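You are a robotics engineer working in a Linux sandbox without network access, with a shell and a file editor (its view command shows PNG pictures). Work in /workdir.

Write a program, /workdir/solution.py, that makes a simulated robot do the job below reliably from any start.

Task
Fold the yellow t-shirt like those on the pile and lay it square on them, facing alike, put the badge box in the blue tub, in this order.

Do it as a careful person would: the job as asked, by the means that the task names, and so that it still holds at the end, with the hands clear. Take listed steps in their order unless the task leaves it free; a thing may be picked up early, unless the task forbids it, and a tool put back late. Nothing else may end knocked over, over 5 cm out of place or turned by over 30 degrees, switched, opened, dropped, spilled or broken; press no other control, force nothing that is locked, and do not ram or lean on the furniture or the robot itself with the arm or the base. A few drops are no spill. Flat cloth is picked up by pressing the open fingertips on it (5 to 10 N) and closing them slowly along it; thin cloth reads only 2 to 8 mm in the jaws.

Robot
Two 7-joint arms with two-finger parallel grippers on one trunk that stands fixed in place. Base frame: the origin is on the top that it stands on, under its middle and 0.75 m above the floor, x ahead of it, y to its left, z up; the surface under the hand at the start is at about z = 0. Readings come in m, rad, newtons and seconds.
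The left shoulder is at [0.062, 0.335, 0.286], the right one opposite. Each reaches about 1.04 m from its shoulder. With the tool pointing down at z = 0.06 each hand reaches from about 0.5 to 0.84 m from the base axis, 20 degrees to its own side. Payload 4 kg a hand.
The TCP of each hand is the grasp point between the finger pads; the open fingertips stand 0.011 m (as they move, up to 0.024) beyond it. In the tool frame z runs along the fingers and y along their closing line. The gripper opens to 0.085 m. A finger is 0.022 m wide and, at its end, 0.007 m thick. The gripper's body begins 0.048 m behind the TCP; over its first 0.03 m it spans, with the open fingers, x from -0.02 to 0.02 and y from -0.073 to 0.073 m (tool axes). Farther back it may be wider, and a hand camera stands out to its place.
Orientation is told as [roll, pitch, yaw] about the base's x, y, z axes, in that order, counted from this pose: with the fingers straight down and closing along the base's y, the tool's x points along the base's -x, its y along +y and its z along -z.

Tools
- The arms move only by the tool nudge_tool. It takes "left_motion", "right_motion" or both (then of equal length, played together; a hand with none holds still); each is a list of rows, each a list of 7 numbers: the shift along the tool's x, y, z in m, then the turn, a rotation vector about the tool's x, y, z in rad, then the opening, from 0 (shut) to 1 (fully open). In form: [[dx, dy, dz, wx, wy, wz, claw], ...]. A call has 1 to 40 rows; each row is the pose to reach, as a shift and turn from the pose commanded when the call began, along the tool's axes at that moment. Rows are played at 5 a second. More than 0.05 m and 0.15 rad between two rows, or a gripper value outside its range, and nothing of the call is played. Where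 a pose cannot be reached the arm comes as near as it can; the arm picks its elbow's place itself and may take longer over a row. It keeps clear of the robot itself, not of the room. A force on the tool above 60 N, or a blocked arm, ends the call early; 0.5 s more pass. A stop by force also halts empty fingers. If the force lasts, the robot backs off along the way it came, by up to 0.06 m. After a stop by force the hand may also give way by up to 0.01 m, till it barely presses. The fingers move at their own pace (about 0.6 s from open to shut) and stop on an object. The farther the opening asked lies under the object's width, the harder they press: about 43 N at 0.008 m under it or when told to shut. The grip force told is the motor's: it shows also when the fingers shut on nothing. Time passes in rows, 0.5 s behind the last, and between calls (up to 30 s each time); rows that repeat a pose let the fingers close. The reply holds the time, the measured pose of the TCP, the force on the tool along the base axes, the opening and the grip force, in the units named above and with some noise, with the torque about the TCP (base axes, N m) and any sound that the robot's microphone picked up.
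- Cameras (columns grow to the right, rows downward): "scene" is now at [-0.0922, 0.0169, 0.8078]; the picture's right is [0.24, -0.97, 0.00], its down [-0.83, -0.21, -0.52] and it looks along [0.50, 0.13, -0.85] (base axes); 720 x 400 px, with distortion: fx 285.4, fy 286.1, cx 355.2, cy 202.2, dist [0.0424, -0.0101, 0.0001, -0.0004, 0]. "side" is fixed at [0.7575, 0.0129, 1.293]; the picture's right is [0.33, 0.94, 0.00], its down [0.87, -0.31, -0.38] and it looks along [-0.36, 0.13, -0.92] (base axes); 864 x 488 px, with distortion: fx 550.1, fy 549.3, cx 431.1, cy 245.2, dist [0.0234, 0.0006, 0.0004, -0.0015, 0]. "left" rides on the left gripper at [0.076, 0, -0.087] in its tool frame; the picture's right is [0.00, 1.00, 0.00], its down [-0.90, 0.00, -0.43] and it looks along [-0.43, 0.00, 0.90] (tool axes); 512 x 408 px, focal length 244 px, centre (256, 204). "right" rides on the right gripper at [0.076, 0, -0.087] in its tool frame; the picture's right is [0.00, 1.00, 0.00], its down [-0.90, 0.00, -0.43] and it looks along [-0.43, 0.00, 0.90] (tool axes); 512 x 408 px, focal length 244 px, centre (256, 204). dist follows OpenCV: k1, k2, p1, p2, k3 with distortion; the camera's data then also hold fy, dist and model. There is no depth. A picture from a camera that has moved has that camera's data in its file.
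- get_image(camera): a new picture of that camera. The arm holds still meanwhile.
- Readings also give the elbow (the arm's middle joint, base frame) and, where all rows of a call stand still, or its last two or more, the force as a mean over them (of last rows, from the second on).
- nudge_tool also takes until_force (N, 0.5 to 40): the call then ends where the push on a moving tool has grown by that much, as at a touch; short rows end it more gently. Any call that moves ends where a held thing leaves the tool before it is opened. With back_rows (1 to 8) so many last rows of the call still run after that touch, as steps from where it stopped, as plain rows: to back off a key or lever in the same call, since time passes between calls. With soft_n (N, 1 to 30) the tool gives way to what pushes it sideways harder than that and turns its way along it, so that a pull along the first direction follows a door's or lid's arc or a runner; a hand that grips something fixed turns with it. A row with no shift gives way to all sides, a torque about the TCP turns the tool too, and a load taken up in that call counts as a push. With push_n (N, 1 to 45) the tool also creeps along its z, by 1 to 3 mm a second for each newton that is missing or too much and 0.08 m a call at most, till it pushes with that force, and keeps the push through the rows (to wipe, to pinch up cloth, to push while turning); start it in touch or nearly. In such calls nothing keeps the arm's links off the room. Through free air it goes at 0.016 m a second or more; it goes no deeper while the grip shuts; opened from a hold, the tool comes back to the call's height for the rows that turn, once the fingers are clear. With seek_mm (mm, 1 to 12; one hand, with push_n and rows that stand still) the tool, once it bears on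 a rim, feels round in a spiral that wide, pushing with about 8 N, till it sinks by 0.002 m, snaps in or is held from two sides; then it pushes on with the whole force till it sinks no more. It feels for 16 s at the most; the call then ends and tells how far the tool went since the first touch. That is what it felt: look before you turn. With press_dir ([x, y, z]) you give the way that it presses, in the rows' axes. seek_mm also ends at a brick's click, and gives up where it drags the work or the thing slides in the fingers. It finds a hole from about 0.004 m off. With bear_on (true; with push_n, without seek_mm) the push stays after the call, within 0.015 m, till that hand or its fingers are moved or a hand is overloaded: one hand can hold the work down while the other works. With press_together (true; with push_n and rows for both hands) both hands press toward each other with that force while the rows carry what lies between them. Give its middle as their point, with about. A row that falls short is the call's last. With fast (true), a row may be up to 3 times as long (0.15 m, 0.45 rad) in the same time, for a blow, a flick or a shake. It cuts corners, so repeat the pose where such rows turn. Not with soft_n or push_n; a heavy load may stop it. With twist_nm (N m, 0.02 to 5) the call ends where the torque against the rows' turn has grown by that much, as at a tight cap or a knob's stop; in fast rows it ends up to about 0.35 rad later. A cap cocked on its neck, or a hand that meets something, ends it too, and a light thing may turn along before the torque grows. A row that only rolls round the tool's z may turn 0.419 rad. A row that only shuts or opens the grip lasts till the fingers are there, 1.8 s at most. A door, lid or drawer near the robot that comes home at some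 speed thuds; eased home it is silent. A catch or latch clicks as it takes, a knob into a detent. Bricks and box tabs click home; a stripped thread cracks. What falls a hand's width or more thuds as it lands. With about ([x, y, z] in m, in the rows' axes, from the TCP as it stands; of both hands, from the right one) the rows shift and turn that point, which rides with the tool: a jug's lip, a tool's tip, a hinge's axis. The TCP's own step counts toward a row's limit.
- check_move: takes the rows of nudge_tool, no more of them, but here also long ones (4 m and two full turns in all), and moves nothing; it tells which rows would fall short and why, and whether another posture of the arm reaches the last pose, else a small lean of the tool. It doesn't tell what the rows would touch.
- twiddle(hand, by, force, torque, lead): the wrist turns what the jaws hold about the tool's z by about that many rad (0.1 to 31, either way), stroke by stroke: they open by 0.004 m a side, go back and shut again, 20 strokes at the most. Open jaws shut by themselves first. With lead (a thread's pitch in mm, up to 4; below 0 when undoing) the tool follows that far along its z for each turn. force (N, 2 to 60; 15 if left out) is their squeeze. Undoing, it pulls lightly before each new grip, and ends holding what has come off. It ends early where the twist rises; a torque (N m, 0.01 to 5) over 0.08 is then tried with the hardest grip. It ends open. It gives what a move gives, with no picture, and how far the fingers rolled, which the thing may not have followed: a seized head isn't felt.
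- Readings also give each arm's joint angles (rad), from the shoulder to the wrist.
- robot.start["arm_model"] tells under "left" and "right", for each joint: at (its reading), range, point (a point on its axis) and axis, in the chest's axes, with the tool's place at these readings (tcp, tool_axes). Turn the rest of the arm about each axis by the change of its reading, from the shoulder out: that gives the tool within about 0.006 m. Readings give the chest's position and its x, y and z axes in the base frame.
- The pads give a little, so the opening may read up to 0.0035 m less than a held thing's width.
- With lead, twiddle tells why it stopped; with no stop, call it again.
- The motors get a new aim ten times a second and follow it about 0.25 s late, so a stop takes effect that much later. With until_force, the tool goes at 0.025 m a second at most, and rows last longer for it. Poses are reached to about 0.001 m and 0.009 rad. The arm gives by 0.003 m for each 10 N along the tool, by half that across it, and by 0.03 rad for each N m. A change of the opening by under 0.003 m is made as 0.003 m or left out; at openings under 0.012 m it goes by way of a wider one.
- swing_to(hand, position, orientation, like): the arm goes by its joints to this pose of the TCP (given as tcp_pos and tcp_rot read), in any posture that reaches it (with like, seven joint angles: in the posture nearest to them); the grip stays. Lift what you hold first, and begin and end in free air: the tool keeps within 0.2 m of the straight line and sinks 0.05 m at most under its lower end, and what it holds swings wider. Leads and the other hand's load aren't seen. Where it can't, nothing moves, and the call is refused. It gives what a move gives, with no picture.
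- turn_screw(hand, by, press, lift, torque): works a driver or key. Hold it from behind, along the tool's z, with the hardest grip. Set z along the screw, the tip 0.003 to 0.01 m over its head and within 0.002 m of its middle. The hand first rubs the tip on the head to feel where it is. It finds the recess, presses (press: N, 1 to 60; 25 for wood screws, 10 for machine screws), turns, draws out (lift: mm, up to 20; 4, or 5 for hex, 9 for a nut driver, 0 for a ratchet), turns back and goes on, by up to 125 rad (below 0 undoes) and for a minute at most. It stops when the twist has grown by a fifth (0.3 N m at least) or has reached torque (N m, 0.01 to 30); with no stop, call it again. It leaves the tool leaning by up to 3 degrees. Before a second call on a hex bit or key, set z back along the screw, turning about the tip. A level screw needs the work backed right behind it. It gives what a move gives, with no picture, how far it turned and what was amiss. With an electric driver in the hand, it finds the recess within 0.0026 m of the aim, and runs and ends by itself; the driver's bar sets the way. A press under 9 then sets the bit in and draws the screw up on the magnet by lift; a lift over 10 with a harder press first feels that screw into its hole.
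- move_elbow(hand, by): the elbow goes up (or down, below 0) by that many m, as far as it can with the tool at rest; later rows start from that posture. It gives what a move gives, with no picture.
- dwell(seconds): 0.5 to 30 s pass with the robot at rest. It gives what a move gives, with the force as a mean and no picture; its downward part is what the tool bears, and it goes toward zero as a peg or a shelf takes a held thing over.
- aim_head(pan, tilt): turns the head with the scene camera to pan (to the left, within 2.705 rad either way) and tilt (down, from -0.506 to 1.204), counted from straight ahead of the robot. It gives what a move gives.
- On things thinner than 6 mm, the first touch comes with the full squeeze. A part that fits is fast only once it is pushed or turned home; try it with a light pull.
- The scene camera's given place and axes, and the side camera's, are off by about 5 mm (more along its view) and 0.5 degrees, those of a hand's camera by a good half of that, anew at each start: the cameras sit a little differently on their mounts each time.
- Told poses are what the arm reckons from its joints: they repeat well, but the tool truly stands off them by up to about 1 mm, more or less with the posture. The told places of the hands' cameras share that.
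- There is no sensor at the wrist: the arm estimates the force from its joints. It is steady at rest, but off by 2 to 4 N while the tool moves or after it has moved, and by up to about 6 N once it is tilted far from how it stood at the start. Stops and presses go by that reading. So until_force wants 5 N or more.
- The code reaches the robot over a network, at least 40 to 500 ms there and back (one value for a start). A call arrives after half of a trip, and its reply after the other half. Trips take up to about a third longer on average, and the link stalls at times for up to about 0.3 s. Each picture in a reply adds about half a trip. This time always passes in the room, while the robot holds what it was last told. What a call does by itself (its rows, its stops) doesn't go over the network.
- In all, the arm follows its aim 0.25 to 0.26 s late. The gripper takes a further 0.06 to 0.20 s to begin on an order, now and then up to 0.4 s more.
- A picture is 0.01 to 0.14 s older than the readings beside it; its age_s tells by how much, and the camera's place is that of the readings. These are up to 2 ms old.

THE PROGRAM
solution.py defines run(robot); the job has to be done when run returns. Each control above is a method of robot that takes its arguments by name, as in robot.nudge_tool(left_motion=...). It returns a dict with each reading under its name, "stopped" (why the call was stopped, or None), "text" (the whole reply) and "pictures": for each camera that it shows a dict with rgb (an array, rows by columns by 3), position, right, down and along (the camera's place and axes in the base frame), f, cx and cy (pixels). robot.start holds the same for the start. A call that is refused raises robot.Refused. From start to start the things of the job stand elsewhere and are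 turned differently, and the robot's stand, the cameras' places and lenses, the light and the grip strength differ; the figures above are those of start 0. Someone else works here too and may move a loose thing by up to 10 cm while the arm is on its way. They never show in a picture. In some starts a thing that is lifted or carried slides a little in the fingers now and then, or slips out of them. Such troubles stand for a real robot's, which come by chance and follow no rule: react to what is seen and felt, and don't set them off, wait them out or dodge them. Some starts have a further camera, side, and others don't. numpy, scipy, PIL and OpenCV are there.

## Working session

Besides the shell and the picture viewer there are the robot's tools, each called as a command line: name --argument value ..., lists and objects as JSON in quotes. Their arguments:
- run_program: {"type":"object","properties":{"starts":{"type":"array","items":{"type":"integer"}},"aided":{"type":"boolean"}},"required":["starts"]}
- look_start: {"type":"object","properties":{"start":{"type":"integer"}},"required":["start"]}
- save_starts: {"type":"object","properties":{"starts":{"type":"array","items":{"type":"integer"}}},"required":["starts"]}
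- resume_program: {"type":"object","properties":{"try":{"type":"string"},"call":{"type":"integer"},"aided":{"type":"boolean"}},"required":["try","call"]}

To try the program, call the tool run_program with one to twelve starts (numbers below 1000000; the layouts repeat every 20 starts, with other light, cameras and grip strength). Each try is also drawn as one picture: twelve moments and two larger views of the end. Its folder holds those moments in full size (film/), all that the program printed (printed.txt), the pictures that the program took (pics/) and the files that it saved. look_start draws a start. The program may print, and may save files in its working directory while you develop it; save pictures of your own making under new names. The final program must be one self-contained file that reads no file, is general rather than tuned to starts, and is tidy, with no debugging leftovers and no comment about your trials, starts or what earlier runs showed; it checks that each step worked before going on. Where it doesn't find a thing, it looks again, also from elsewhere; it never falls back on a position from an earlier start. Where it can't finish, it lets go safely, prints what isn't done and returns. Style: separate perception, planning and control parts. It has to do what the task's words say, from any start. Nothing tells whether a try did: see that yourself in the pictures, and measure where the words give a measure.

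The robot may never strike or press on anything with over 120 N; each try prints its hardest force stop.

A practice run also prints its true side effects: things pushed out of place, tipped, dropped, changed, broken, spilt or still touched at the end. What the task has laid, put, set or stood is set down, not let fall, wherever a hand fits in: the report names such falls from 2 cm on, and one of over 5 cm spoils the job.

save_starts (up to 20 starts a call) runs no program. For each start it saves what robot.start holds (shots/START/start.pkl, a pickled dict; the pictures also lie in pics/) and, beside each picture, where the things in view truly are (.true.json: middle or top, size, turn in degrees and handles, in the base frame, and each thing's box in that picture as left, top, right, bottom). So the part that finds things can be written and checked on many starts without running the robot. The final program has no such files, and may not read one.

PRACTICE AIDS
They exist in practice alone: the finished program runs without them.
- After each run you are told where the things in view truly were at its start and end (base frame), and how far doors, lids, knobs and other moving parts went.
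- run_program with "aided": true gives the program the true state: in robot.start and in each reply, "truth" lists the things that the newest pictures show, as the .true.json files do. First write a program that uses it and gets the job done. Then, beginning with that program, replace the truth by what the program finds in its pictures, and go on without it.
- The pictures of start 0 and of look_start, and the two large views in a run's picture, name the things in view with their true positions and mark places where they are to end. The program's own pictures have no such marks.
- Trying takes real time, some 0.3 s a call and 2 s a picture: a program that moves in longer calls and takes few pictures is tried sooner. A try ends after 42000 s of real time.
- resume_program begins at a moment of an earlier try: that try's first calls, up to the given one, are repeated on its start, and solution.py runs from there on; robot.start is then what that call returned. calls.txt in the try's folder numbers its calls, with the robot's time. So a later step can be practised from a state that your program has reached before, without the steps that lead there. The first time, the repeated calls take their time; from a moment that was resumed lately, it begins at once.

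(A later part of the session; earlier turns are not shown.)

View /workdir/sim/v.png

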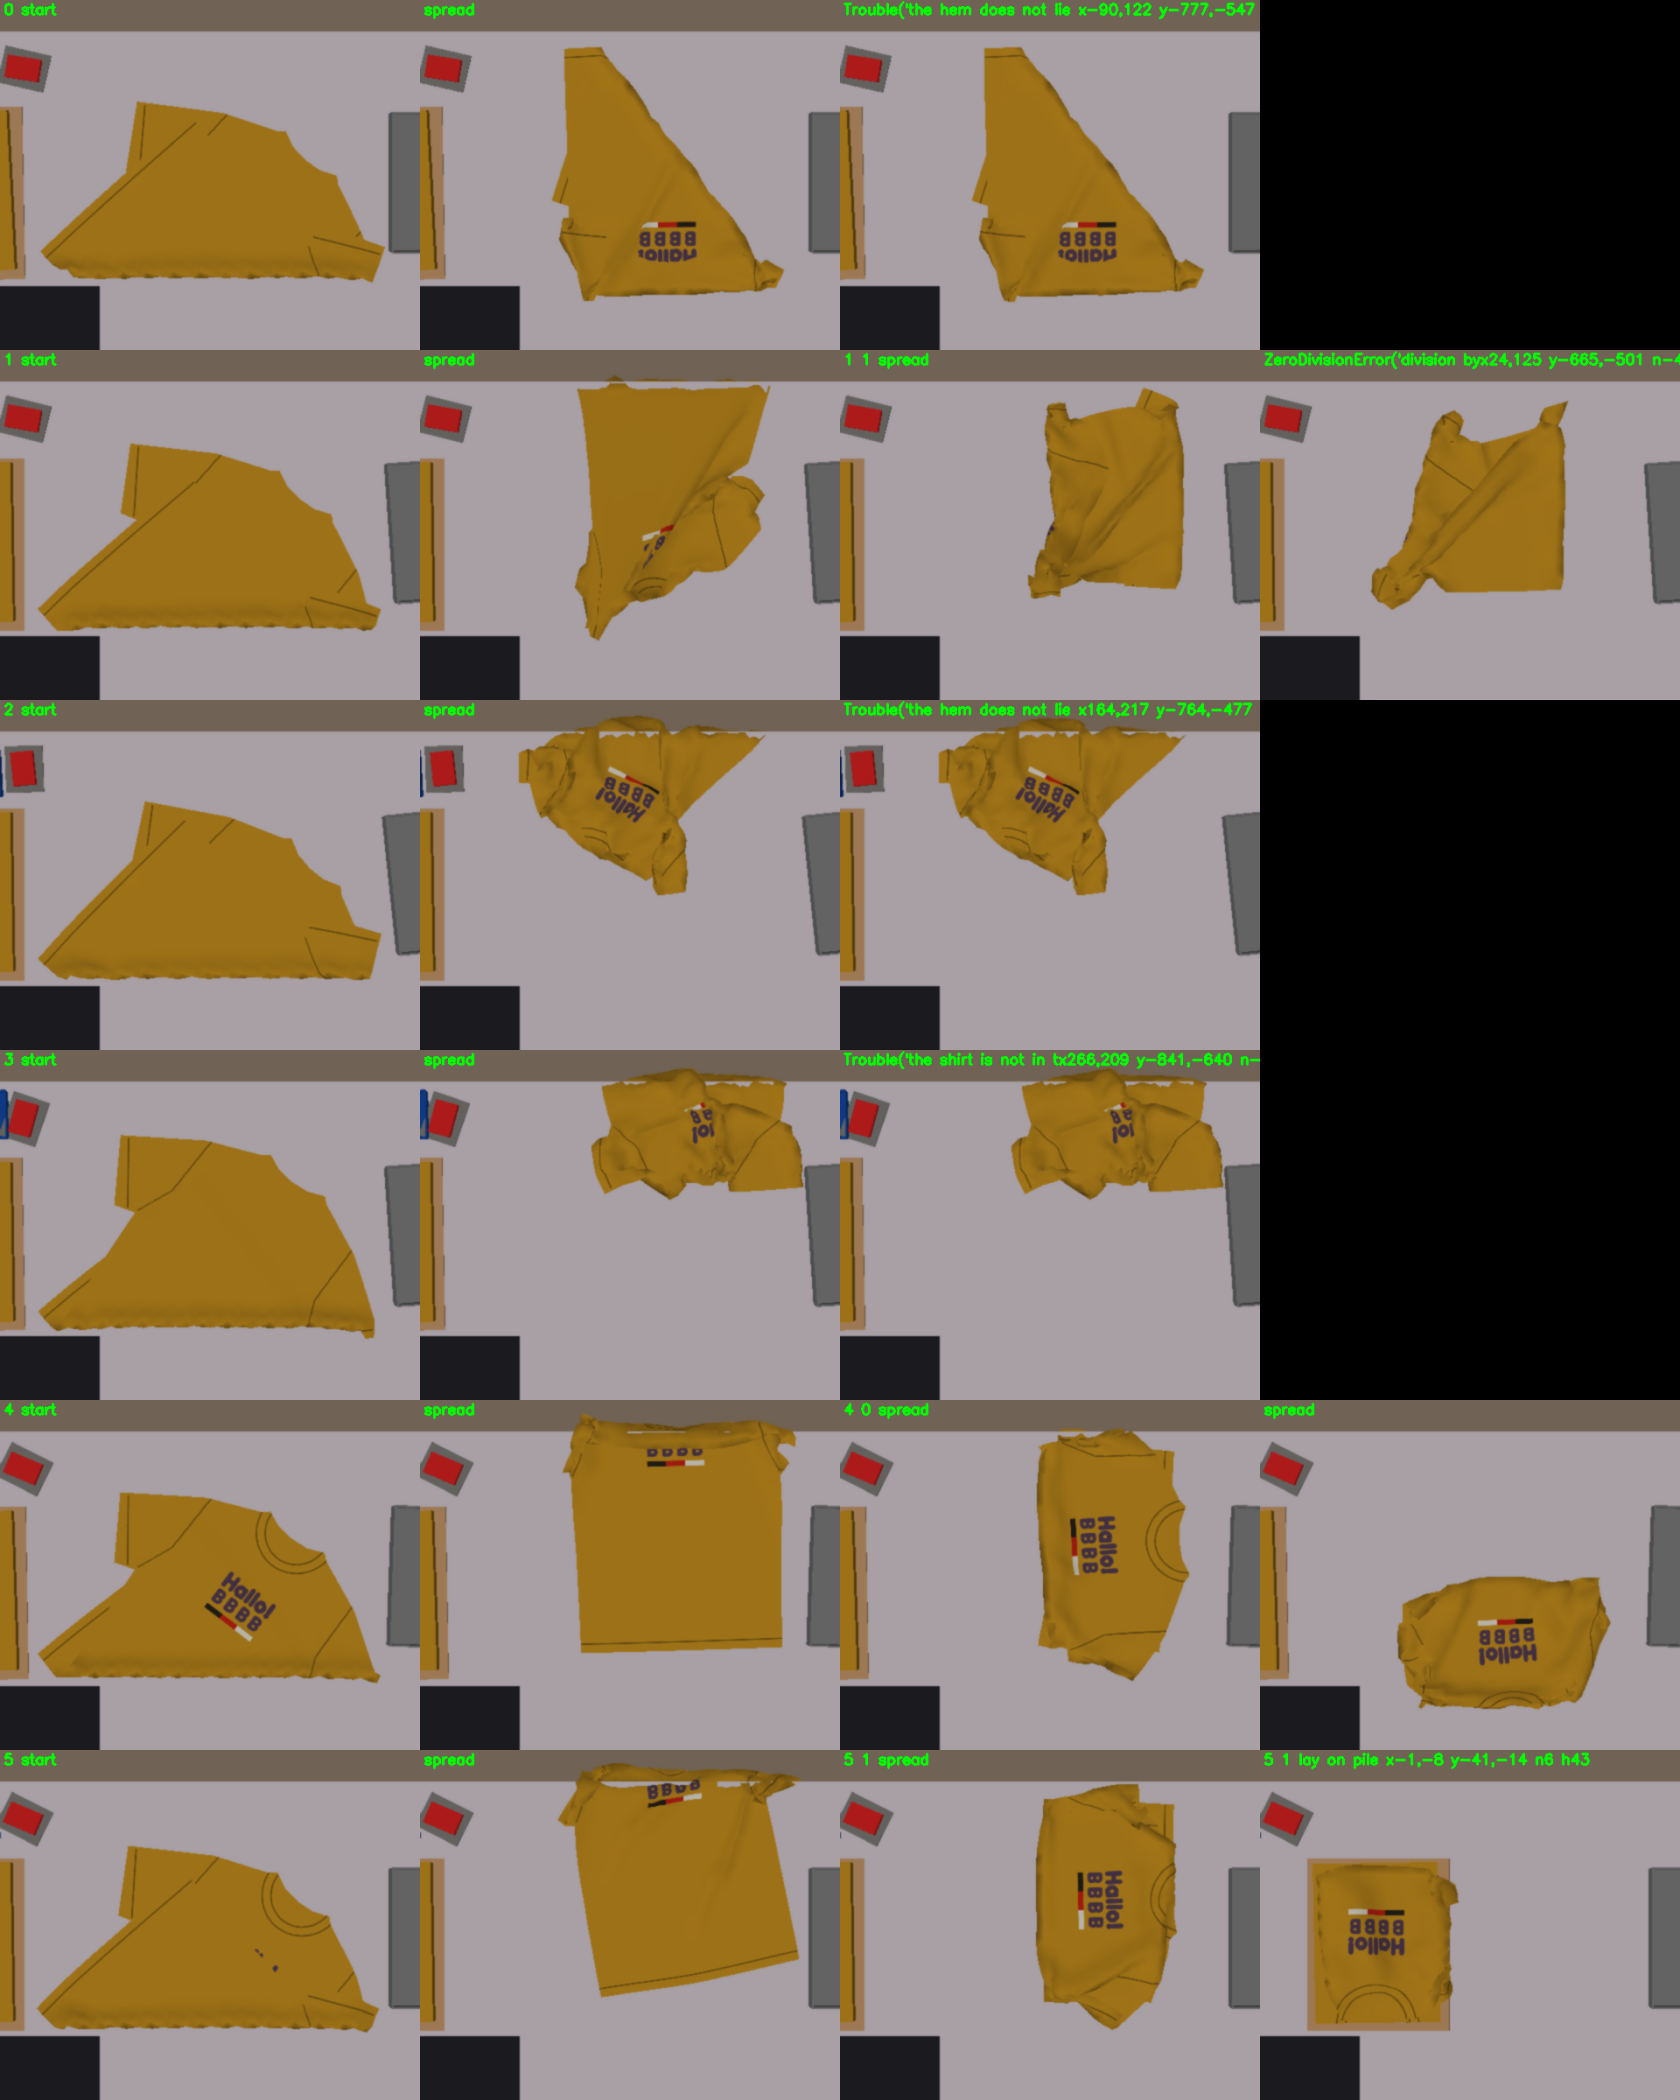

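```bash
cd /workdir; ls; wc -l src/*.py dev/*.py; cat build.sh; cat src/a_head.py src/c_planning.py
```

```text
__pycache__
build.sh
dev
old
pics
runs
shots
sim
solution.py
src
start0
   126 src/a_head.py
   351 src/b_perception.py
   202 src/c_planning.py
   176 src/d_control.py
   210 src/e_desk.py
   297 src/f_shirt.py
    26 dev/b1.py
   103 dev/base.py
    17 dev/c1.py
    15 dev/col.py
    32 dev/d1.py
    81 dev/e2.py
    37 dev/e3.py
    16 dev/flap.py
    21 dev/geo.py
    43 dev/kin.py
    21 dev/m1.py
    34 dev/mock.py
    13 dev/mont.py
    12 dev/p1.py
     7 dev/p2.py
    10 dev/p3.py
    16 dev/per.py
    24 dev/pick.py
    10 dev/q1.py
     9 dev/q2.py
    20 dev/q3.py
    10 dev/q4.py
    13 dev/q5.py
     6 dev/q6.py
     5 dev/q7.py
    27 dev/real.py
    11 dev/t1.py
    82 dev/tail.py
    11 dev/tr.py
    12 dev/v2.py
    21 dev/v3.py
  2127 total
#!/bin/bash
# build.sh            -> final solution.py
# build.sh MIN file   -> dev build with watchdog
cd /workdir
if [ $# -eq 0 ]; then cat src/?_*.py > solution.py
else m=$1; shift; { cat src/?_*.py; echo; echo "DEADLINE = $(( $(date +%s) + m*60 ))"; cat dev/tail.py "$@"; } > solution.py; fi
python3 -m py_compile solution.py && echo built $(date) $(wc -l < solution.py)
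"""Fold the yellow t-shirt onto the pile, then put the badge box in the blue tub.

The shirt is lifted and regripped by its lowest point until it hangs from two opposite corners. It
is laid out flat with the print up, and its lower half is folded under. Then it is pinched along one
side fold and let down on the pile in a zigzag, which tucks both sides under. The basket, the pile's
board and the box's tray are slid aside as far as the work needs, and slid back afterwards.

Lengths are in m and angles in degrees, in the base frame, unless said otherwise.
"""
import cv2
import numpy as np
from scipy import ndimage
from scipy.optimize import least_squares, minimize
from scipy.spatial.transform import Rotation

# ================================================================ what is known beforehand

HANDS = ('left', 'right')
OTHER = {'left': 'right', 'right': 'left'}
SIDE = {'left': 1, 'right': -1}
SHOULDER = {hand: np.array([0.06, 0.33 * SIDE[hand], 0.286]) for hand in HANDS}
HEAD = np.array([-0.16, 0.0, 0.875])
FINGERS_DOWN = np.diag([-1.0, 1.0, -1.0])
OPEN = 0.085
FINGER_WIDTH = 0.022
TIP = 0.024                     # shut fingertips beyond the TCP
CAMERA = np.array([0.076, 0.0, -0.111])     # a hand's camera in the tool's axes, from the fingertips
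SIGHT = np.array([-0.2, 0.0, 1.0])          # the middle of what it sees past the fingers
UPPER_ARM, FOREARM, WRIST_TO_TIP = 0.421, 0.314, 0.334
WRIST_REACH = (0.30, 0.705)     # easy distances from shoulder to wrist
WRIST_BEND, WRIST_ROLL = 103.0, 150.0
ROW_TIME = 0.2

TABLE = np.array([[0.0, -0.44], [0.74, 0.92]])      # nearest right and farthest left corner
BASKET = (0.31, 0.24, 0.06)
BOARD = (0.39, 0.32, 0.006)     # under the pile
BOX = (0.075, 0.05, 0.03)
TRAY = (0.105, 0.085, 0.009)
TUB = (0.15, 0.11, 0.035)
FLOOR_THICKNESS = 0.004         # of the tray and the tub

# Points of the flat shirt are (u, v): u from the middle outward, v from the neck downward.
TOP_EDGE = np.array([(0.0, 0.02), (0.04, 0.016), (0.077, 0.001), (0.092, 0.013), (0.212, 0.063), (0.374, 0.17)])
HALF_SPAN, HALF_WIDTH, SHIRT_LENGTH = 0.374, 0.235, 0.68
PRINT_ZONE = np.array([[-0.1, 0.11], [0.1, 0.3]])


class Trouble(Exception):
    """A step did not work out."""


# ================================================================ geometry

def norm(vector):
    return float(np.linalg.norm(vector))


def unit(vector):
    return np.asarray(vector, float) / (norm(vector) + 1e-12)


def heading(vector):
    return float(np.degrees(np.arctan2(vector[1], vector[0])))


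def direction(angle):
    return np.array([np.cos(np.radians(angle)), np.sin(np.radians(angle))])


def wrap(angle, period=360.0):
    return (angle + period / 2) % period - period / 2


def at_height(points, z):
    points = np.asarray(points, float)[..., :2]
    return np.concatenate([points, np.full(points.shape[:-1] + (1,), float(z))], -1)


def grid(low, high, cell):
    """Points of a plane, indexed by their first and then their second coordinate."""
    return np.stack(np.meshgrid(*(np.arange(a, b, cell) for a, b in zip(low, high)), indexing='ij'), -1)


class Place:
    """A flat thing's own axes on the table: the first points to `angle`, the second to its left."""

    def __init__(self, x, y, angle):
        self.origin = np.array([x, y], float)
        self.angle = float(angle)
        self.axes = np.array([direction(angle), direction(angle + 90)])

    def world(self, points):
        return self.origin + np.asarray(points, float) @ self.axes

    def local(self, points):
        return (np.asarray(points, float)[..., :2] - self.origin) @ self.axes.T


class Block(Place):
    """An upright box-shaped thing."""

    def __init__(self, x, y, angle, size, foot=0.0):
        super().__init__(x, y, angle)
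        self.size = np.array(size, float)
        self.foot, self.top = foot, foot + size[2]

    def corners(self, margin=0.0):
        return self.world(np.array([(1, 1), (-1, 1), (-1, -1), (1, -1)]) * (self.size[:2] / 2 + margin))

    def vertices(self):
        return np.vstack([at_height(self.corners(), z) for z in (self.foot, self.top)])

    def covers(self, points, margin=0.0):
        return (abs(self.local(points)) < self.size[:2] / 2 + margin).all(-1)


def collar_place(pile):
    """The (u, v) axes of the pile's topmost shirt."""
    return Place(*pile.world((-pile.size[0] / 2, 0)), pile.angle - 90)


def top_edge(u):
    """The points of the shirt's neckline and shoulders at some u."""
    return np.stack([u, np.interp(np.abs(u), *TOP_EDGE.T)], -1)


# ================================================================ planning
# A waypoint holds the place of the shut fingertips, the azimuth that the fingers point to, their
# dip below level, their roll, and the gap between the jaws. With no roll the jaws close along a
# level line and the camera is on top or on the far side. Yaw is where the camera's side points
# when the tool is set upright; the jaws close across it.

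PINCH_GAP = 0.045
EDGE_GRIP = 0.018               # how far inside the cloth's edge a finger's middle is set
ELBOWS_OUT = 40.0               # how far the tools lean apart when one hand is behind the other


def tool_axes(azimuth, dip, roll):
    a, d = np.radians([azimuth, dip])
    z = np.array([np.cos(d) * np.cos(a), np.cos(d) * np.sin(a), -np.sin(d)])
    x = np.array([np.sin(d) * np.cos(a), np.sin(d) * np.sin(a), np.cos(d)])
    return np.stack([x, np.cross(z, x), z], 1) @ Rotation.from_rotvec([0, 0, np.radians(roll)]).as_matrix()


def tip_shortfall(gap):
    """How far the fingertips stand back from their shut place at this gap."""
    return float(np.interp(gap, [0.013, 0.029, 0.042, 0.059, 0.072, 0.085], [0, 0.0004, 0.002, 0.005, 0.0083, 0.013]))


def outward(hand, point):
    return heading(np.asarray(point)[:2] - SHOULDER[hand][:2])


def steepest_dip(hand, point, azimuth, lean=125.0, wish=90.0):
    """The dip nearest to a wish that keeps the wrist in easy reach, and by how much that fails."""
    dips = np.arange(90 - lean, 90.1 + min(lean, 35), 0.5)
    d = np.radians(dips)
    fingers = np.c_[np.outer(np.cos(d), direction(azimuth)), -np.sin(d)]
    wrists = np.asarray(point) - WRIST_TO_TIP * fingers - SHOULDER[hand]
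    reach = np.linalg.norm(wrists, axis=1)
    level = np.linalg.norm(wrists[:, :2], axis=1)
    at_wrist = np.arccos(np.clip((reach ** 2 + FOREARM ** 2 - UPPER_ARM ** 2) / (2 * reach * FOREARM), -1, 1))
    slope = np.arctan2(wrists[:, 2], level) - at_wrist
    forearms = np.c_[wrists[:, :2] * (np.cos(slope) / level)[:, None], np.sin(slope)]
    bend = np.degrees(np.arccos(np.clip((forearms * fingers).sum(1), -1, 1)))
    excess = (np.maximum(np.maximum(reach - WRIST_REACH[1], WRIST_REACH[0] - reach), 0)
              + 0.0035 * np.maximum(bend - WRIST_BEND, 0))
    best = np.argmin(excess * 1e5 + abs(dips - wish))
    return float(dips[best]), float(excess[best])


def upright(hand, point, yaw=None, gap=0.0, aside=0.0):
    """The waypoint at a point with the tool as upright as the arm allows.

    With `aside`, up to 1, the tool leans toward the arm's own side, to leave room for the other arm.
    """
    azimuth = outward(hand, point)
    azimuth += aside * (-90 * SIDE[hand] - azimuth) / 2
    roll = 0.0 if yaw is None else np.clip(azimuth - yaw, -WRIST_ROLL, WRIST_ROLL)
    return np.array([*point, azimuth, steepest_dip(hand, point, azimuth, wish=90 - aside * ELBOWS_OUT)[0], roll, gap])


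def shifted(waypoint, by=(0, 0, 0), gap=None):
    return np.r_[waypoint[:3] + by, waypoint[3:6], waypoint[6] if gap is None else gap]


def easy_yaw(hand, point, yaw, turn=0.0):
    """Of a yaw and its opposite, the one that needs less roll halfway through a coming turn."""
    easiest = outward(hand, point) - turn / 2
    return easiest + wrap(yaw - easiest, 180)


def viewpoint(hand, point, height, yaw=None):
    """The waypoint at a height from which a hand's camera has a point of the table in full sight."""
    def miss(spot):
        waypoint = upright(hand, at_height(spot, height), yaw)
        axes = tool_axes(*waypoint[3:6])
        camera, sight = waypoint[:3] + axes @ CAMERA, axes @ SIGHT
        cramped = max(0.29 - norm(spot - SHOULDER[hand][:2]), 0)
        return norm(point - (camera - sight * camera[2] / sight[2])[:2]) + 10 * cramped

    best = np.asarray(point, float)
    for step in (0.08, 0.08, 0.04, 0.02, 0.01):
        best = min(best + grid((-step, -step), (1.5 * step, 1.5 * step), step).reshape(-1, 2), key=miss)
    return upright(hand, at_height(best, height), yaw, OPEN)


def touching(hand, point, yaw, gap):
    """The waypoint with both open fingertips just on a level point, as near to a yaw as reach allows."""
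    for turn in sorted(range(-90, 91, 10), key=abs):
        azimuth = easy_yaw(hand, point, yaw + turn)
        dip, excess = steepest_dip(hand, point, azimuth, lean=25.0)
        if excess < 0.008:
            fingers = tool_axes(azimuth, dip, 0)[:, 2]
            edge = (0, 0, FINGER_WIDTH / 2 * abs(np.cos(np.radians(dip))))
            return np.array([*(point + tip_shortfall(gap) * fingers + edge), azimuth, dip, azimuth - yaw - turn, gap])
    raise Trouble('a spot on the table is out of reach')


def resample(keys, rows, calm):
    """One key a row along straight legs. `calm` rows are averaged, so hanging cloth does not swing."""
    times = np.r_[0, np.cumsum(rows)]
    count = max(1, int(np.ceil(times[-1] - 1e-6)))
    track = np.array([np.interp(np.linspace(0, times[-1], count + 1)[1:], times, column) for column in keys.T]).T
    padded = np.vstack([keys[:1]] * (calm - 1) + [track] + [keys[-1:]] * (calm - 1))
    return np.array([padded[i:i + calm].mean(0) for i in range(count + calm - 1)])


class Hold:
    """Two hands that keep a line of cloth taut.

    A stance is the line's middle and its heading from the right hand to the left one. `twist` is
    each tool's yaw from that heading.
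    """

    def __init__(self, waypoints):
        left, right = waypoints['left'], waypoints['right']
        self.stance = np.r_[(left[:3] + right[:3]) / 2, wrap(heading(left - right) - 90) + 90]
        self.span = norm((left - right)[:2])
        self.twist = {hand: waypoints[hand][3] - waypoints[hand][5] - self.stance[3] for hand in HANDS}

    def waypoints(self, stance):
        half = np.r_[direction(stance[3]), 0] * self.span / 2
        aside = direction(stance[3])[0] ** 2 * min(stance[2] / 0.3, 1)
        return {hand: upright(hand, stance[:3] + SIDE[hand] * half, stance[3] + self.twist[hand], 0.0, aside)
                for hand in HANDS}

    def tracks(self, stances, speed, calm):
        keys = np.array([self.stance, *stances], float)
        steps = np.diff(keys, axis=0)
        travel = np.linalg.norm(steps[:, :3], axis=1) + abs(np.radians(steps[:, 3])) * max(self.span / 2, 0.25)
        rows = [self.waypoints(stance) for stance in resample(keys, travel / (speed * ROW_TIME) + 1e-6, calm)]
        return {hand: np.array([row[hand] for row in rows]) for hand in HANDS}


def hanging_pose(hand, z):
    """Where one hand holds the shirt up, in sight of the head and in reach of the other hand."""
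    point, azimuth = (0.60, 0.08 * SIDE[hand], z), -45.0 * SIDE[hand]
    return np.array([*point, azimuth, steepest_dip(hand, point, azimuth)[0], 0.0, 0.0])


def reaching_in(hand, point, back, gap):
    """The level pose, camera down and some way back from a point, in which a hand takes hanging cloth."""
    azimuth = -65.0 * SIDE[hand]
    return np.array([*(point - back * np.r_[direction(azimuth), 0]), azimuth, 0.0, -180.0 * SIDE[hand], gap])


def wheel(start, end, riser):
    """Legs that turn the line between two grips over, without slack or strain; `riser` goes up."""
    sinker = OTHER[riser]
    lines = [pose[riser][:3] - pose[sinker][:3] for pose in (start, end)]
    angles = [np.arctan2(line[1] * SIDE[riser], -line[2]) for line in lines]
    legs = []
    for share in np.linspace(0, 1, 5)[1:]:
        leg = {hand: start[hand] + share * (end[hand] - start[hand]) for hand in HANDS}
        middle = (leg[riser][:3] + leg[sinker][:3]) / 2
        angle = np.interp(share, (0, 1), angles)
        half = np.interp(share, (0, 1), [norm(line[1:]) / 2 for line in lines])
        for hand, sign in ((riser, 1), (sinker, -1)):
            leg[hand][1:3] = middle[1:] + sign * half * np.array([np.sin(angle) * SIDE[riser], -np.cos(angle)])
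            leg[hand][4] = min(leg[hand][4], steepest_dip(hand, leg[hand][:3], leg[hand][3])[0])
        legs.append(leg)
    return legs


def shoulder_spots(cloth, place):
    """Where to pinch the shoulders: as far apart as their edges lie flat and free."""
    spots = []
    for side in (1, -1):
        edge = top_edge(side * np.arange(0.1, 0.23, 0.005))
        flat = edge[np.cumprod(abs(cloth.distance(place.world(edge))) < 0.01) > 0]
        u = side * max(abs(flat[:, 0]).max(initial=0) - 0.035, 0.11)
        spots.append(cloth.edge(place.world(top_edge(u)), -place.axes[1], 0.02)
                     + (EDGE_GRIP + PINCH_GAP / 2) * place.axes[1])
    return spots


def seam_spots(cloth, place, v):
    """Where to pinch the side seams at some v."""
    return [cloth.edge(place.world((side * HALF_WIDTH, v)), side * place.axes[0], 0.09) - side * EDGE_GRIP * place.axes[0]
            for side in (1, -1)]


def fold_line_pinches(spots, goal):
    """For each hand its spot and yaw, to gather a ridge along the line between two spots.

    `goal` is the heading that the hold is going to have.
    """
    right, left = sorted(spots, key=lambda spot: spot[1])
    line = heading(left - right)
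    return {hand: (spot, easy_yaw(hand, spot, line, goal - line)) for hand, spot in (('left', left), ('right', right))}


def zigzag(pile, grips):
    """Stances that let the half-folded shirt down on the pile with both sides tucked under.

    `grips` are the two pinches in the shirt's own coordinates. The long side hangs lowest: its sleeve
    lands first and is laid out to the pile's edge, then the hands come back over it.
    """
    target = collar_place(pile)
    u, v = np.mean(grips, 0)
    edge = pile.size[1] / 2
    hanging = u + HALF_SPAN
    path = [(HALF_SPAN - 2 * edge, hanging + 0.03), (HALF_SPAN - 2 * edge, hanging),
            (-edge - 0.01, u + edge - 0.045), (0.0, u - 0.02), (edge - 0.025, 0.02), (edge - 0.02, 0.012)]
    return [np.r_[target.world((across, v)), pile.top + height, wrap(pile.angle - 90) + 90] for across, height in path]
```

```bash
cd /workdir; cat src/f_shirt.py
```

```text
# ================================================================ the job: the shirt

PINCH_FORCE = 8.0
DIAGONAL = 0.68                 # a shirt that hangs this long is held by a corner
LOWEST_REACH = 0.18             # z under which a level hand's camera would meet the basket
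TIP_GUESSES = ((0.03, 0.01), (0.035, 0.06), (0.035, -0.035), (0.05, 0.03))     # rise and depth
SPREAD_Y = 0.045                # y of the flat shirt's middle
FOLD_X, COLLAR_Y = 0.48, -0.19  # where the halved shirt's collar is laid
SIDE_FOLD_SLACK = 0.003         # what a side fold's rounding takes up
CROSS_FOLD_CREEP = 0.012        # how far beyond the pinched line the cross fold comes to lie
HEM_GRIP = 0.07                 # how far from the hem it is pinched together with the chest
FOLDED_HEIGHT = 0.025           # of the fresh shirt above the pile


class Folder:
    """Spreads the shirt out, folds it and lays it on the pile."""

    def __init__(self, rig, desk):
        self.rig, self.desk = rig, desk
        self.tried = []

    # ---------------------------------------------------------------- gripping

    def require(self, *hands):
        if not all(self.rig.holds_cloth(hand) for hand in hands):
            raise Trouble('the shirt is not in the fingers')

    def pinch(self, spots, height=0.0):
        """Press the open fingertips on flat cloth and close them along it. Spots: hand -> (point, yaw)."""
        down = {hand: touching(hand, at_height(point, height + 0.004), yaw, PINCH_GAP)
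                for hand, (point, yaw) in spots.items()}
        self.rig.hop({hand: shifted(down[hand], (0, 0, 0.04)) for hand in down}, {**down, 'speed': 0.1})
        gaps = PINCH_GAP * np.array([1, 1, 0.5, 0])
        self.rig.play({hand: np.array([shifted(down[hand], gap=gap) for gap in gaps]) for hand in down},
                      push_n=PINCH_FORCE)
        self.require(*down)

    def release(self, *hands):
        loose = {hand: shifted(self.rig.now[hand], gap=min(self.rig.gap(hand) + 0.035, OPEN)) for hand in hands}
        lifted = {hand: shifted(loose[hand], (0, 0, 0.11 * (loose[hand][2] < 0.2))) for hand in hands}
        self.rig.try_move(loose, {'rows': 1}, lifted, speed=0.25)

    def put_down(self):
        """Lower whatever the hands hold to the table's middle and let go of it."""
        hands = [hand for hand in HANDS if self.rig.holds_cloth(hand)]
        if hands:
            spots = {hand: (0.45, -0.02 + 0.12 * SIDE[hand] * (len(hands) - 1)) for hand in hands}
            high = max(0.4, *(self.rig.tip(hand)[2] for hand in hands))
            for hand in set(HANDS) - set(hands):
                self.release(hand)
                self.rig.try_move({hand: upright(hand, (0.42, 0.45 * SIDE[hand], 0.35), gap=OPEN)})
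            self.rig.try_move(*({hand: upright(hand, (*spots[hand], z)) for hand in hands} for z in (high, 0.05)))
        self.release(*HANDS)

    # ---------------------------------------------------------------- looking

    def survey(self):
        """Look at the table with both hands and the head."""
        self.rig.settle({hand: viewpoint(hand, np.array([0.43, y]), 0.42, 90.0 * SIDE[hand])
                         for hand, y in (('left', 0.31), ('right', -0.07))})
        return Cloth([self.rig.look(camera) for camera in (*HANDS, 'scene')], self.desk.pile)

    def look_closely(self, place):
        """See the shirt from its neck to its cross fold in one picture; give it and its place anew."""
        middle = place.world((0, 0.22))
        yaw = easy_yaw('right', middle, place.angle + 90)
        self.rig.hop({'left': upright('left', (0.42, 0.55, 0.42), gap=OPEN), 'right': viewpoint('right', middle, 0.4, yaw)})
        cloth = Cloth([self.rig.look('right')], self.desk.pile)
        return cloth, cloth.find_print(self.desk.ink)

    # ---------------------------------------------------------------- from a heap to two corners

    def pick_up(self, cloth):
        """Take the heap by a fold on its top; give the hand that has it."""
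        rig = self.rig
        hand = 'left' if cloth.thickest_spot()[1] > 0.15 else 'right'
        rig.hop({OTHER[hand]: reaching_in(OTHER[hand], (0.6, 0.1 * SIDE[OTHER[hand]], 0.35), 0.2, OPEN),
                 hand: viewpoint(hand, cloth.thickest_spot(), 0.33)})
        spot = Cloth([rig.look(hand)], self.desk.pile, 0.05).thickest_spot()
        for z in (0.085, 0.055, 0.03) if cloth.area < 0.12 else ():
            down = upright(hand, at_height(spot, z), gap=0.06)
            rig.try_move({hand: shifted(down, (0, 0, 0.08))}, {hand: down}, {hand: shifted(down, gap=0)}, speed=0.3)
            if rig.holds_cloth(hand):
                return hand
        self.pinch({hand: (spot, outward(hand, spot))})
        return hand

    def find_tip(self, holder, rise, depth):
        """Bring the free hand's camera level with the lowest lobe; give its place once it is still."""
        rig, taker, last = self.rig, OTHER[holder], None
        for _ in range(8):
            self.require(holder)
            head = rig.look('scene')
            hanging = hanging_cloth(head, rig.tip(holder), self.desk.pile)
            if not len(hanging):
                continue
            rough = lowest_part(hanging, 0.02)
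            height = max(rough[2] + 0.02, LOWEST_REACH)
            if abs(height - rig.tip(taker)[2]) > 0.07:
                rig.move({taker: reaching_in(taker, at_height(rig.tip(holder), height), 0.17, OPEN)})
                continue
            tip = hanging_tip(rig.look(taker), head, rig.tip(holder), self.desk.pile, rise, depth)
            if tip is not None and last is not None and norm(tip - last) < 0.025:
                return (tip + last) / 2
            last = tip
        if last is None:
            raise Trouble('the end of the hanging shirt is not to be seen')
        return last

    def take_tip(self, holder):
        """Grip the lowest lobe of the hanging shirt with the free hand."""
        rig, taker = self.rig, OTHER[holder]
        for rise, depth in TIP_GUESSES:
            tip = self.find_tip(holder, rise, depth)
            there = reaching_in(taker, tip, -0.02, OPEN)
            rig.move({taker: reaching_in(taker, tip, 0.08, OPEN)}, {taker: there, 'speed': 0.2},
                     {taker: shifted(there, gap=0)})
            if rig.holds_cloth(taker):
                return
            rig.move({taker: reaching_in(taker, at_height(rig.tip(holder), tip[2]), 0.17, OPEN)})
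        raise Trouble('the end of the hanging shirt cannot be gripped')

    def hand_over(self, holder):
        """Raise the lower grip over the upper one, which then lets go."""
        rig, riser = self.rig, OTHER[holder]
        length = norm(rig.tip(holder) - rig.tip(riser)) - 0.03
        top = hanging_pose(riser, 0.97)
        below = top[:3] + length * np.array([0, 0.2 * SIDE[holder], -0.98])
        end = {riser: top, holder: reaching_in(holder, below, 0.0, 0.0)}
        rig.move(*wheel(rig.now, end, riser), speed=0.35, calm=5)
        rig.move({holder: shifted(end[holder], gap=OPEN)}, {'rows': 2},
                 {holder: reaching_in(holder, below, 0.15, OPEN)},
                 {holder: reaching_in(holder, at_height(top, 0.26), 0.17, OPEN)})

    def take_corners(self, holder):
        """Regrip by the lowest point till the hands have two opposite corners, and hold them level."""
        rig = self.rig
        high = upright(holder, at_height(rig.tip(holder), 0.6))
        rig.move({holder: high}, {holder: hanging_pose(holder, 0.85)}, speed=0.35, calm=6)
        for regrips in range(5):
            self.take_tip(holder)
            length = norm(rig.tip('left') - rig.tip('right'))
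            if regrips and length > DIAGONAL - 0.02 * (regrips - 1):
                break
            self.hand_over(holder)
            holder = OTHER[holder]
        else:
            raise Trouble('the shirt does not unfurl')
        end = {hand: upright(hand, (0.70, 0.155 + SIDE[hand] * length / 2, 0.55), 90.0 * SIDE[hand]) for hand in HANDS}
        rig.move(*wheel(rig.now, end, OTHER[holder]), speed=0.35, calm=5)
        self.require(*HANDS)

    def lay_doubled(self, cloth):
        """Take the heap by two corners and lay it doubled along that diagonal, which bares the shoulders."""
        self.take_corners(self.pick_up(cloth))
        self.rig.carry(Hold(self.rig.now), (0.73, 0.155, 0.5, 90), (0.215, 0.155, 0.015, 90), calm=3)
        self.release(*HANDS)

    # ---------------------------------------------------------------- spreading and folding

    def spread(self, cloth, place):
        """Lift the shirt by its shoulders and lay it out with the print up; give the hem's heading."""
        rig = self.rig
        self.pinch(fold_line_pinches(shoulder_spots(cloth, place), 90))
        hold = Hold(rig.now)
        x, start, _, line = hold.stance
        y = SPREAD_Y + (hold.stance[:2] - place.origin) @ direction(line)
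        rig.carry(hold, (max(x, 0.48), (start + y) / 2, 0.3, (line + 90) / 2), (0.62, y, 0.64, 90), (0.78, y, 0.61, 90))
        self.require(*HANDS)
        if shows_print(rig.look('scene'), hold.stance):
            rig.carry(hold, (0.24, y, 0.63, 90))
            toward, path = 180.0, ((0.26, 0.57), (0.74, 0.22), (0.74, 0.02))
        else:
            toward, path = 0.0, ((0.77, 0.51), (0.3, 0.08), (0.16, 0.06), (0.15, 0.015))
        rig.carry(hold, *((x, y, z, 90) for x, z in path), calm=3)
        self.release(*HANDS)
        return toward

    def fold_in_half(self, toward):
        """Lift the spread shirt by both side seams, turn its chest to the right and lay it down chest up."""
        rig, length, goal = self.rig, self.desk.pile.size[0], 180.0 - toward
        cloth = self.survey()
        place = cloth.find_hem(toward)
        if not place:
            raise Trouble('the hem does not lie flat')
        self.pinch(fold_line_pinches(seam_spots(cloth, place, length - CROSS_FOLD_CREEP), goal))
        hold = Hold(rig.now)
        x, y, _, line = hold.stance
        high, end = length + 0.05, COLLAR_Y + length
        rig.carry(hold, (x, y, 0.2, line), (x, y, high, line), (FOLD_X, -0.05, high, goal),
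                  (FOLD_X, COLLAR_Y - 0.025, high, goal))
        self.require(*HANDS)
        rig.carry(hold, (FOLD_X, COLLAR_Y + 0.01, length - 0.015, goal), (FOLD_X, end - 0.03, 0.025, goal),
                  (FOLD_X, end - 0.015, 0.01, goal), speed=0.25, calm=3)
        self.release(*HANDS)

    def lay_on_pile(self, cloth, place):
        """Pinch both layers along one side fold and let the shirt down on the pile in a zigzag."""
        rig, pile = self.rig, self.desk.pile
        u = pile.size[1] / 2 + SIDE_FOLD_SLACK
        fold = pile.size[0] + fold_misfits(cloth, place, pile.size[0])[1]
        grips = np.array([(u, 2 * fold - SHIRT_LENGTH + HEM_GRIP), (u, fold - 0.025)])
        self.pinch(fold_line_pinches(place.world(grips), pile.angle))
        hold = Hold(rig.now)
        x, y, _, line = hold.stance
        stances = zigzag(pile, grips)
        rig.carry(hold, (x - 0.05, y, 0.2, line), (x - 0.12, y, stances[0][2], line), stances[0], speed=0.25)
        self.require(*HANDS)
        rig.carry(hold, *stances[1:], speed=0.2, calm=2)
        self.release(*HANDS)

    # ---------------------------------------------------------------- the whole fold

    def check_on_pile(self):
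        """Tell whether the shirt lies square on the pile; if not, take it back to the table."""
        rig, desk, pile = self.rig, self.desk, self.desk.pile
        rig.hop({'right': upright('right', (0.42, -0.2, 0.35), gap=OPEN), 'left': viewpoint('left', pile.origin, 0.42, 90.0)})
        cloth = Cloth([rig.look('left')], None, pile.top + FOLDED_HEIGHT)
        place = cloth.find_print(desk.ink)
        if place and lies_square(cloth, place, pile):
            desk.pile = Block(*pile.origin, pile.angle, pile.size + (0, 0, FOLDED_HEIGHT))
            return True
        self.pinch({'left': (pile.origin, outward('left', pile.origin))}, pile.top + FOLDED_HEIGHT)
        raise Trouble('the shirt does not lie square')

    def next_step(self):
        """Do what the shirt, as it lies, needs next; tell whether it is then on the pile."""
        desk = self.desk
        whole = self.survey()
        if not whole.area:
            raise Trouble('the shirt is not to be seen')
        place = whole.find_print(desk.ink)
        if place:
            cloth, place = self.look_closely(place)
        if place and is_halved(cloth, place, desk.pile) and self.may_try('lay on pile'):
            desk.shirt_end = whole.points[whole.mask][:, 1].max() + 0.012
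            desk.slide_board(max(PILE_NEAR, desk.shirt_end + BOARD[1] / 2))
            desk.shirt_end = TABLE[0, 1]
            self.lay_on_pile(cloth, place)
            return self.check_on_pile()
        if abs(desk.pile.origin[1] - desk.homes['pile'][1]) > 0.05:
            desk.slide_board(desk.homes['pile'][1])
        neck = whole.find_neck()
        if neck and self.may_try('spread'):
            self.fold_in_half(self.spread(whole, neck))
        else:
            self.tried.clear()
            self.lay_doubled(whole)
        return False

    def may_try(self, step):
        """Allow each step three times since the shirt was last shaken out."""
        self.tried.append(step)
        return self.tried.count(step) <= 3

    def fold(self):
        for _ in range(16):
            try:
                if self.next_step():
                    return
            except Trouble as trouble:
                print(f'Trying again: {trouble}.')
                self.put_down()
        raise Trouble('the shirt could not be folded')


# ================================================================ the job

def persist(step, recover, tries=3):
    """Do a step; after trouble, recover and try it again."""
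    for tries_left in reversed(range(tries)):
        try:
            return step()
        except Trouble as trouble:
            recover()
            if not tries_left:
                raise
            print(f'Trying again: {trouble}.')


def run(robot):
    rig = Rig(robot)
    desk = Desk(rig)
    folder = Folder(rig, desk)
    to_do = [('find the things', lambda: persist(desk.survey, rig.withdraw)),
             ('make room', lambda: persist(desk.make_room, desk.let_go)),
             ('fold the shirt onto the pile', folder.fold),
             ('put the moved things back', lambda: persist(desk.put_back, desk.let_go)),
             ('put the badge box in the tub', lambda: persist(desk.put_box_in_tub, desk.let_go)),
             ('take the hands away', rig.withdraw)]
    for index, (_, step) in enumerate(to_do):
        try:
            step()
        except Trouble as trouble:
            print(f'Giving up: {trouble}. Not done: ' + ', '.join(name for name, _ in to_do[index:]) + '.')
            return
    print('The shirt is on the pile and the badge box is in the tub.')
```

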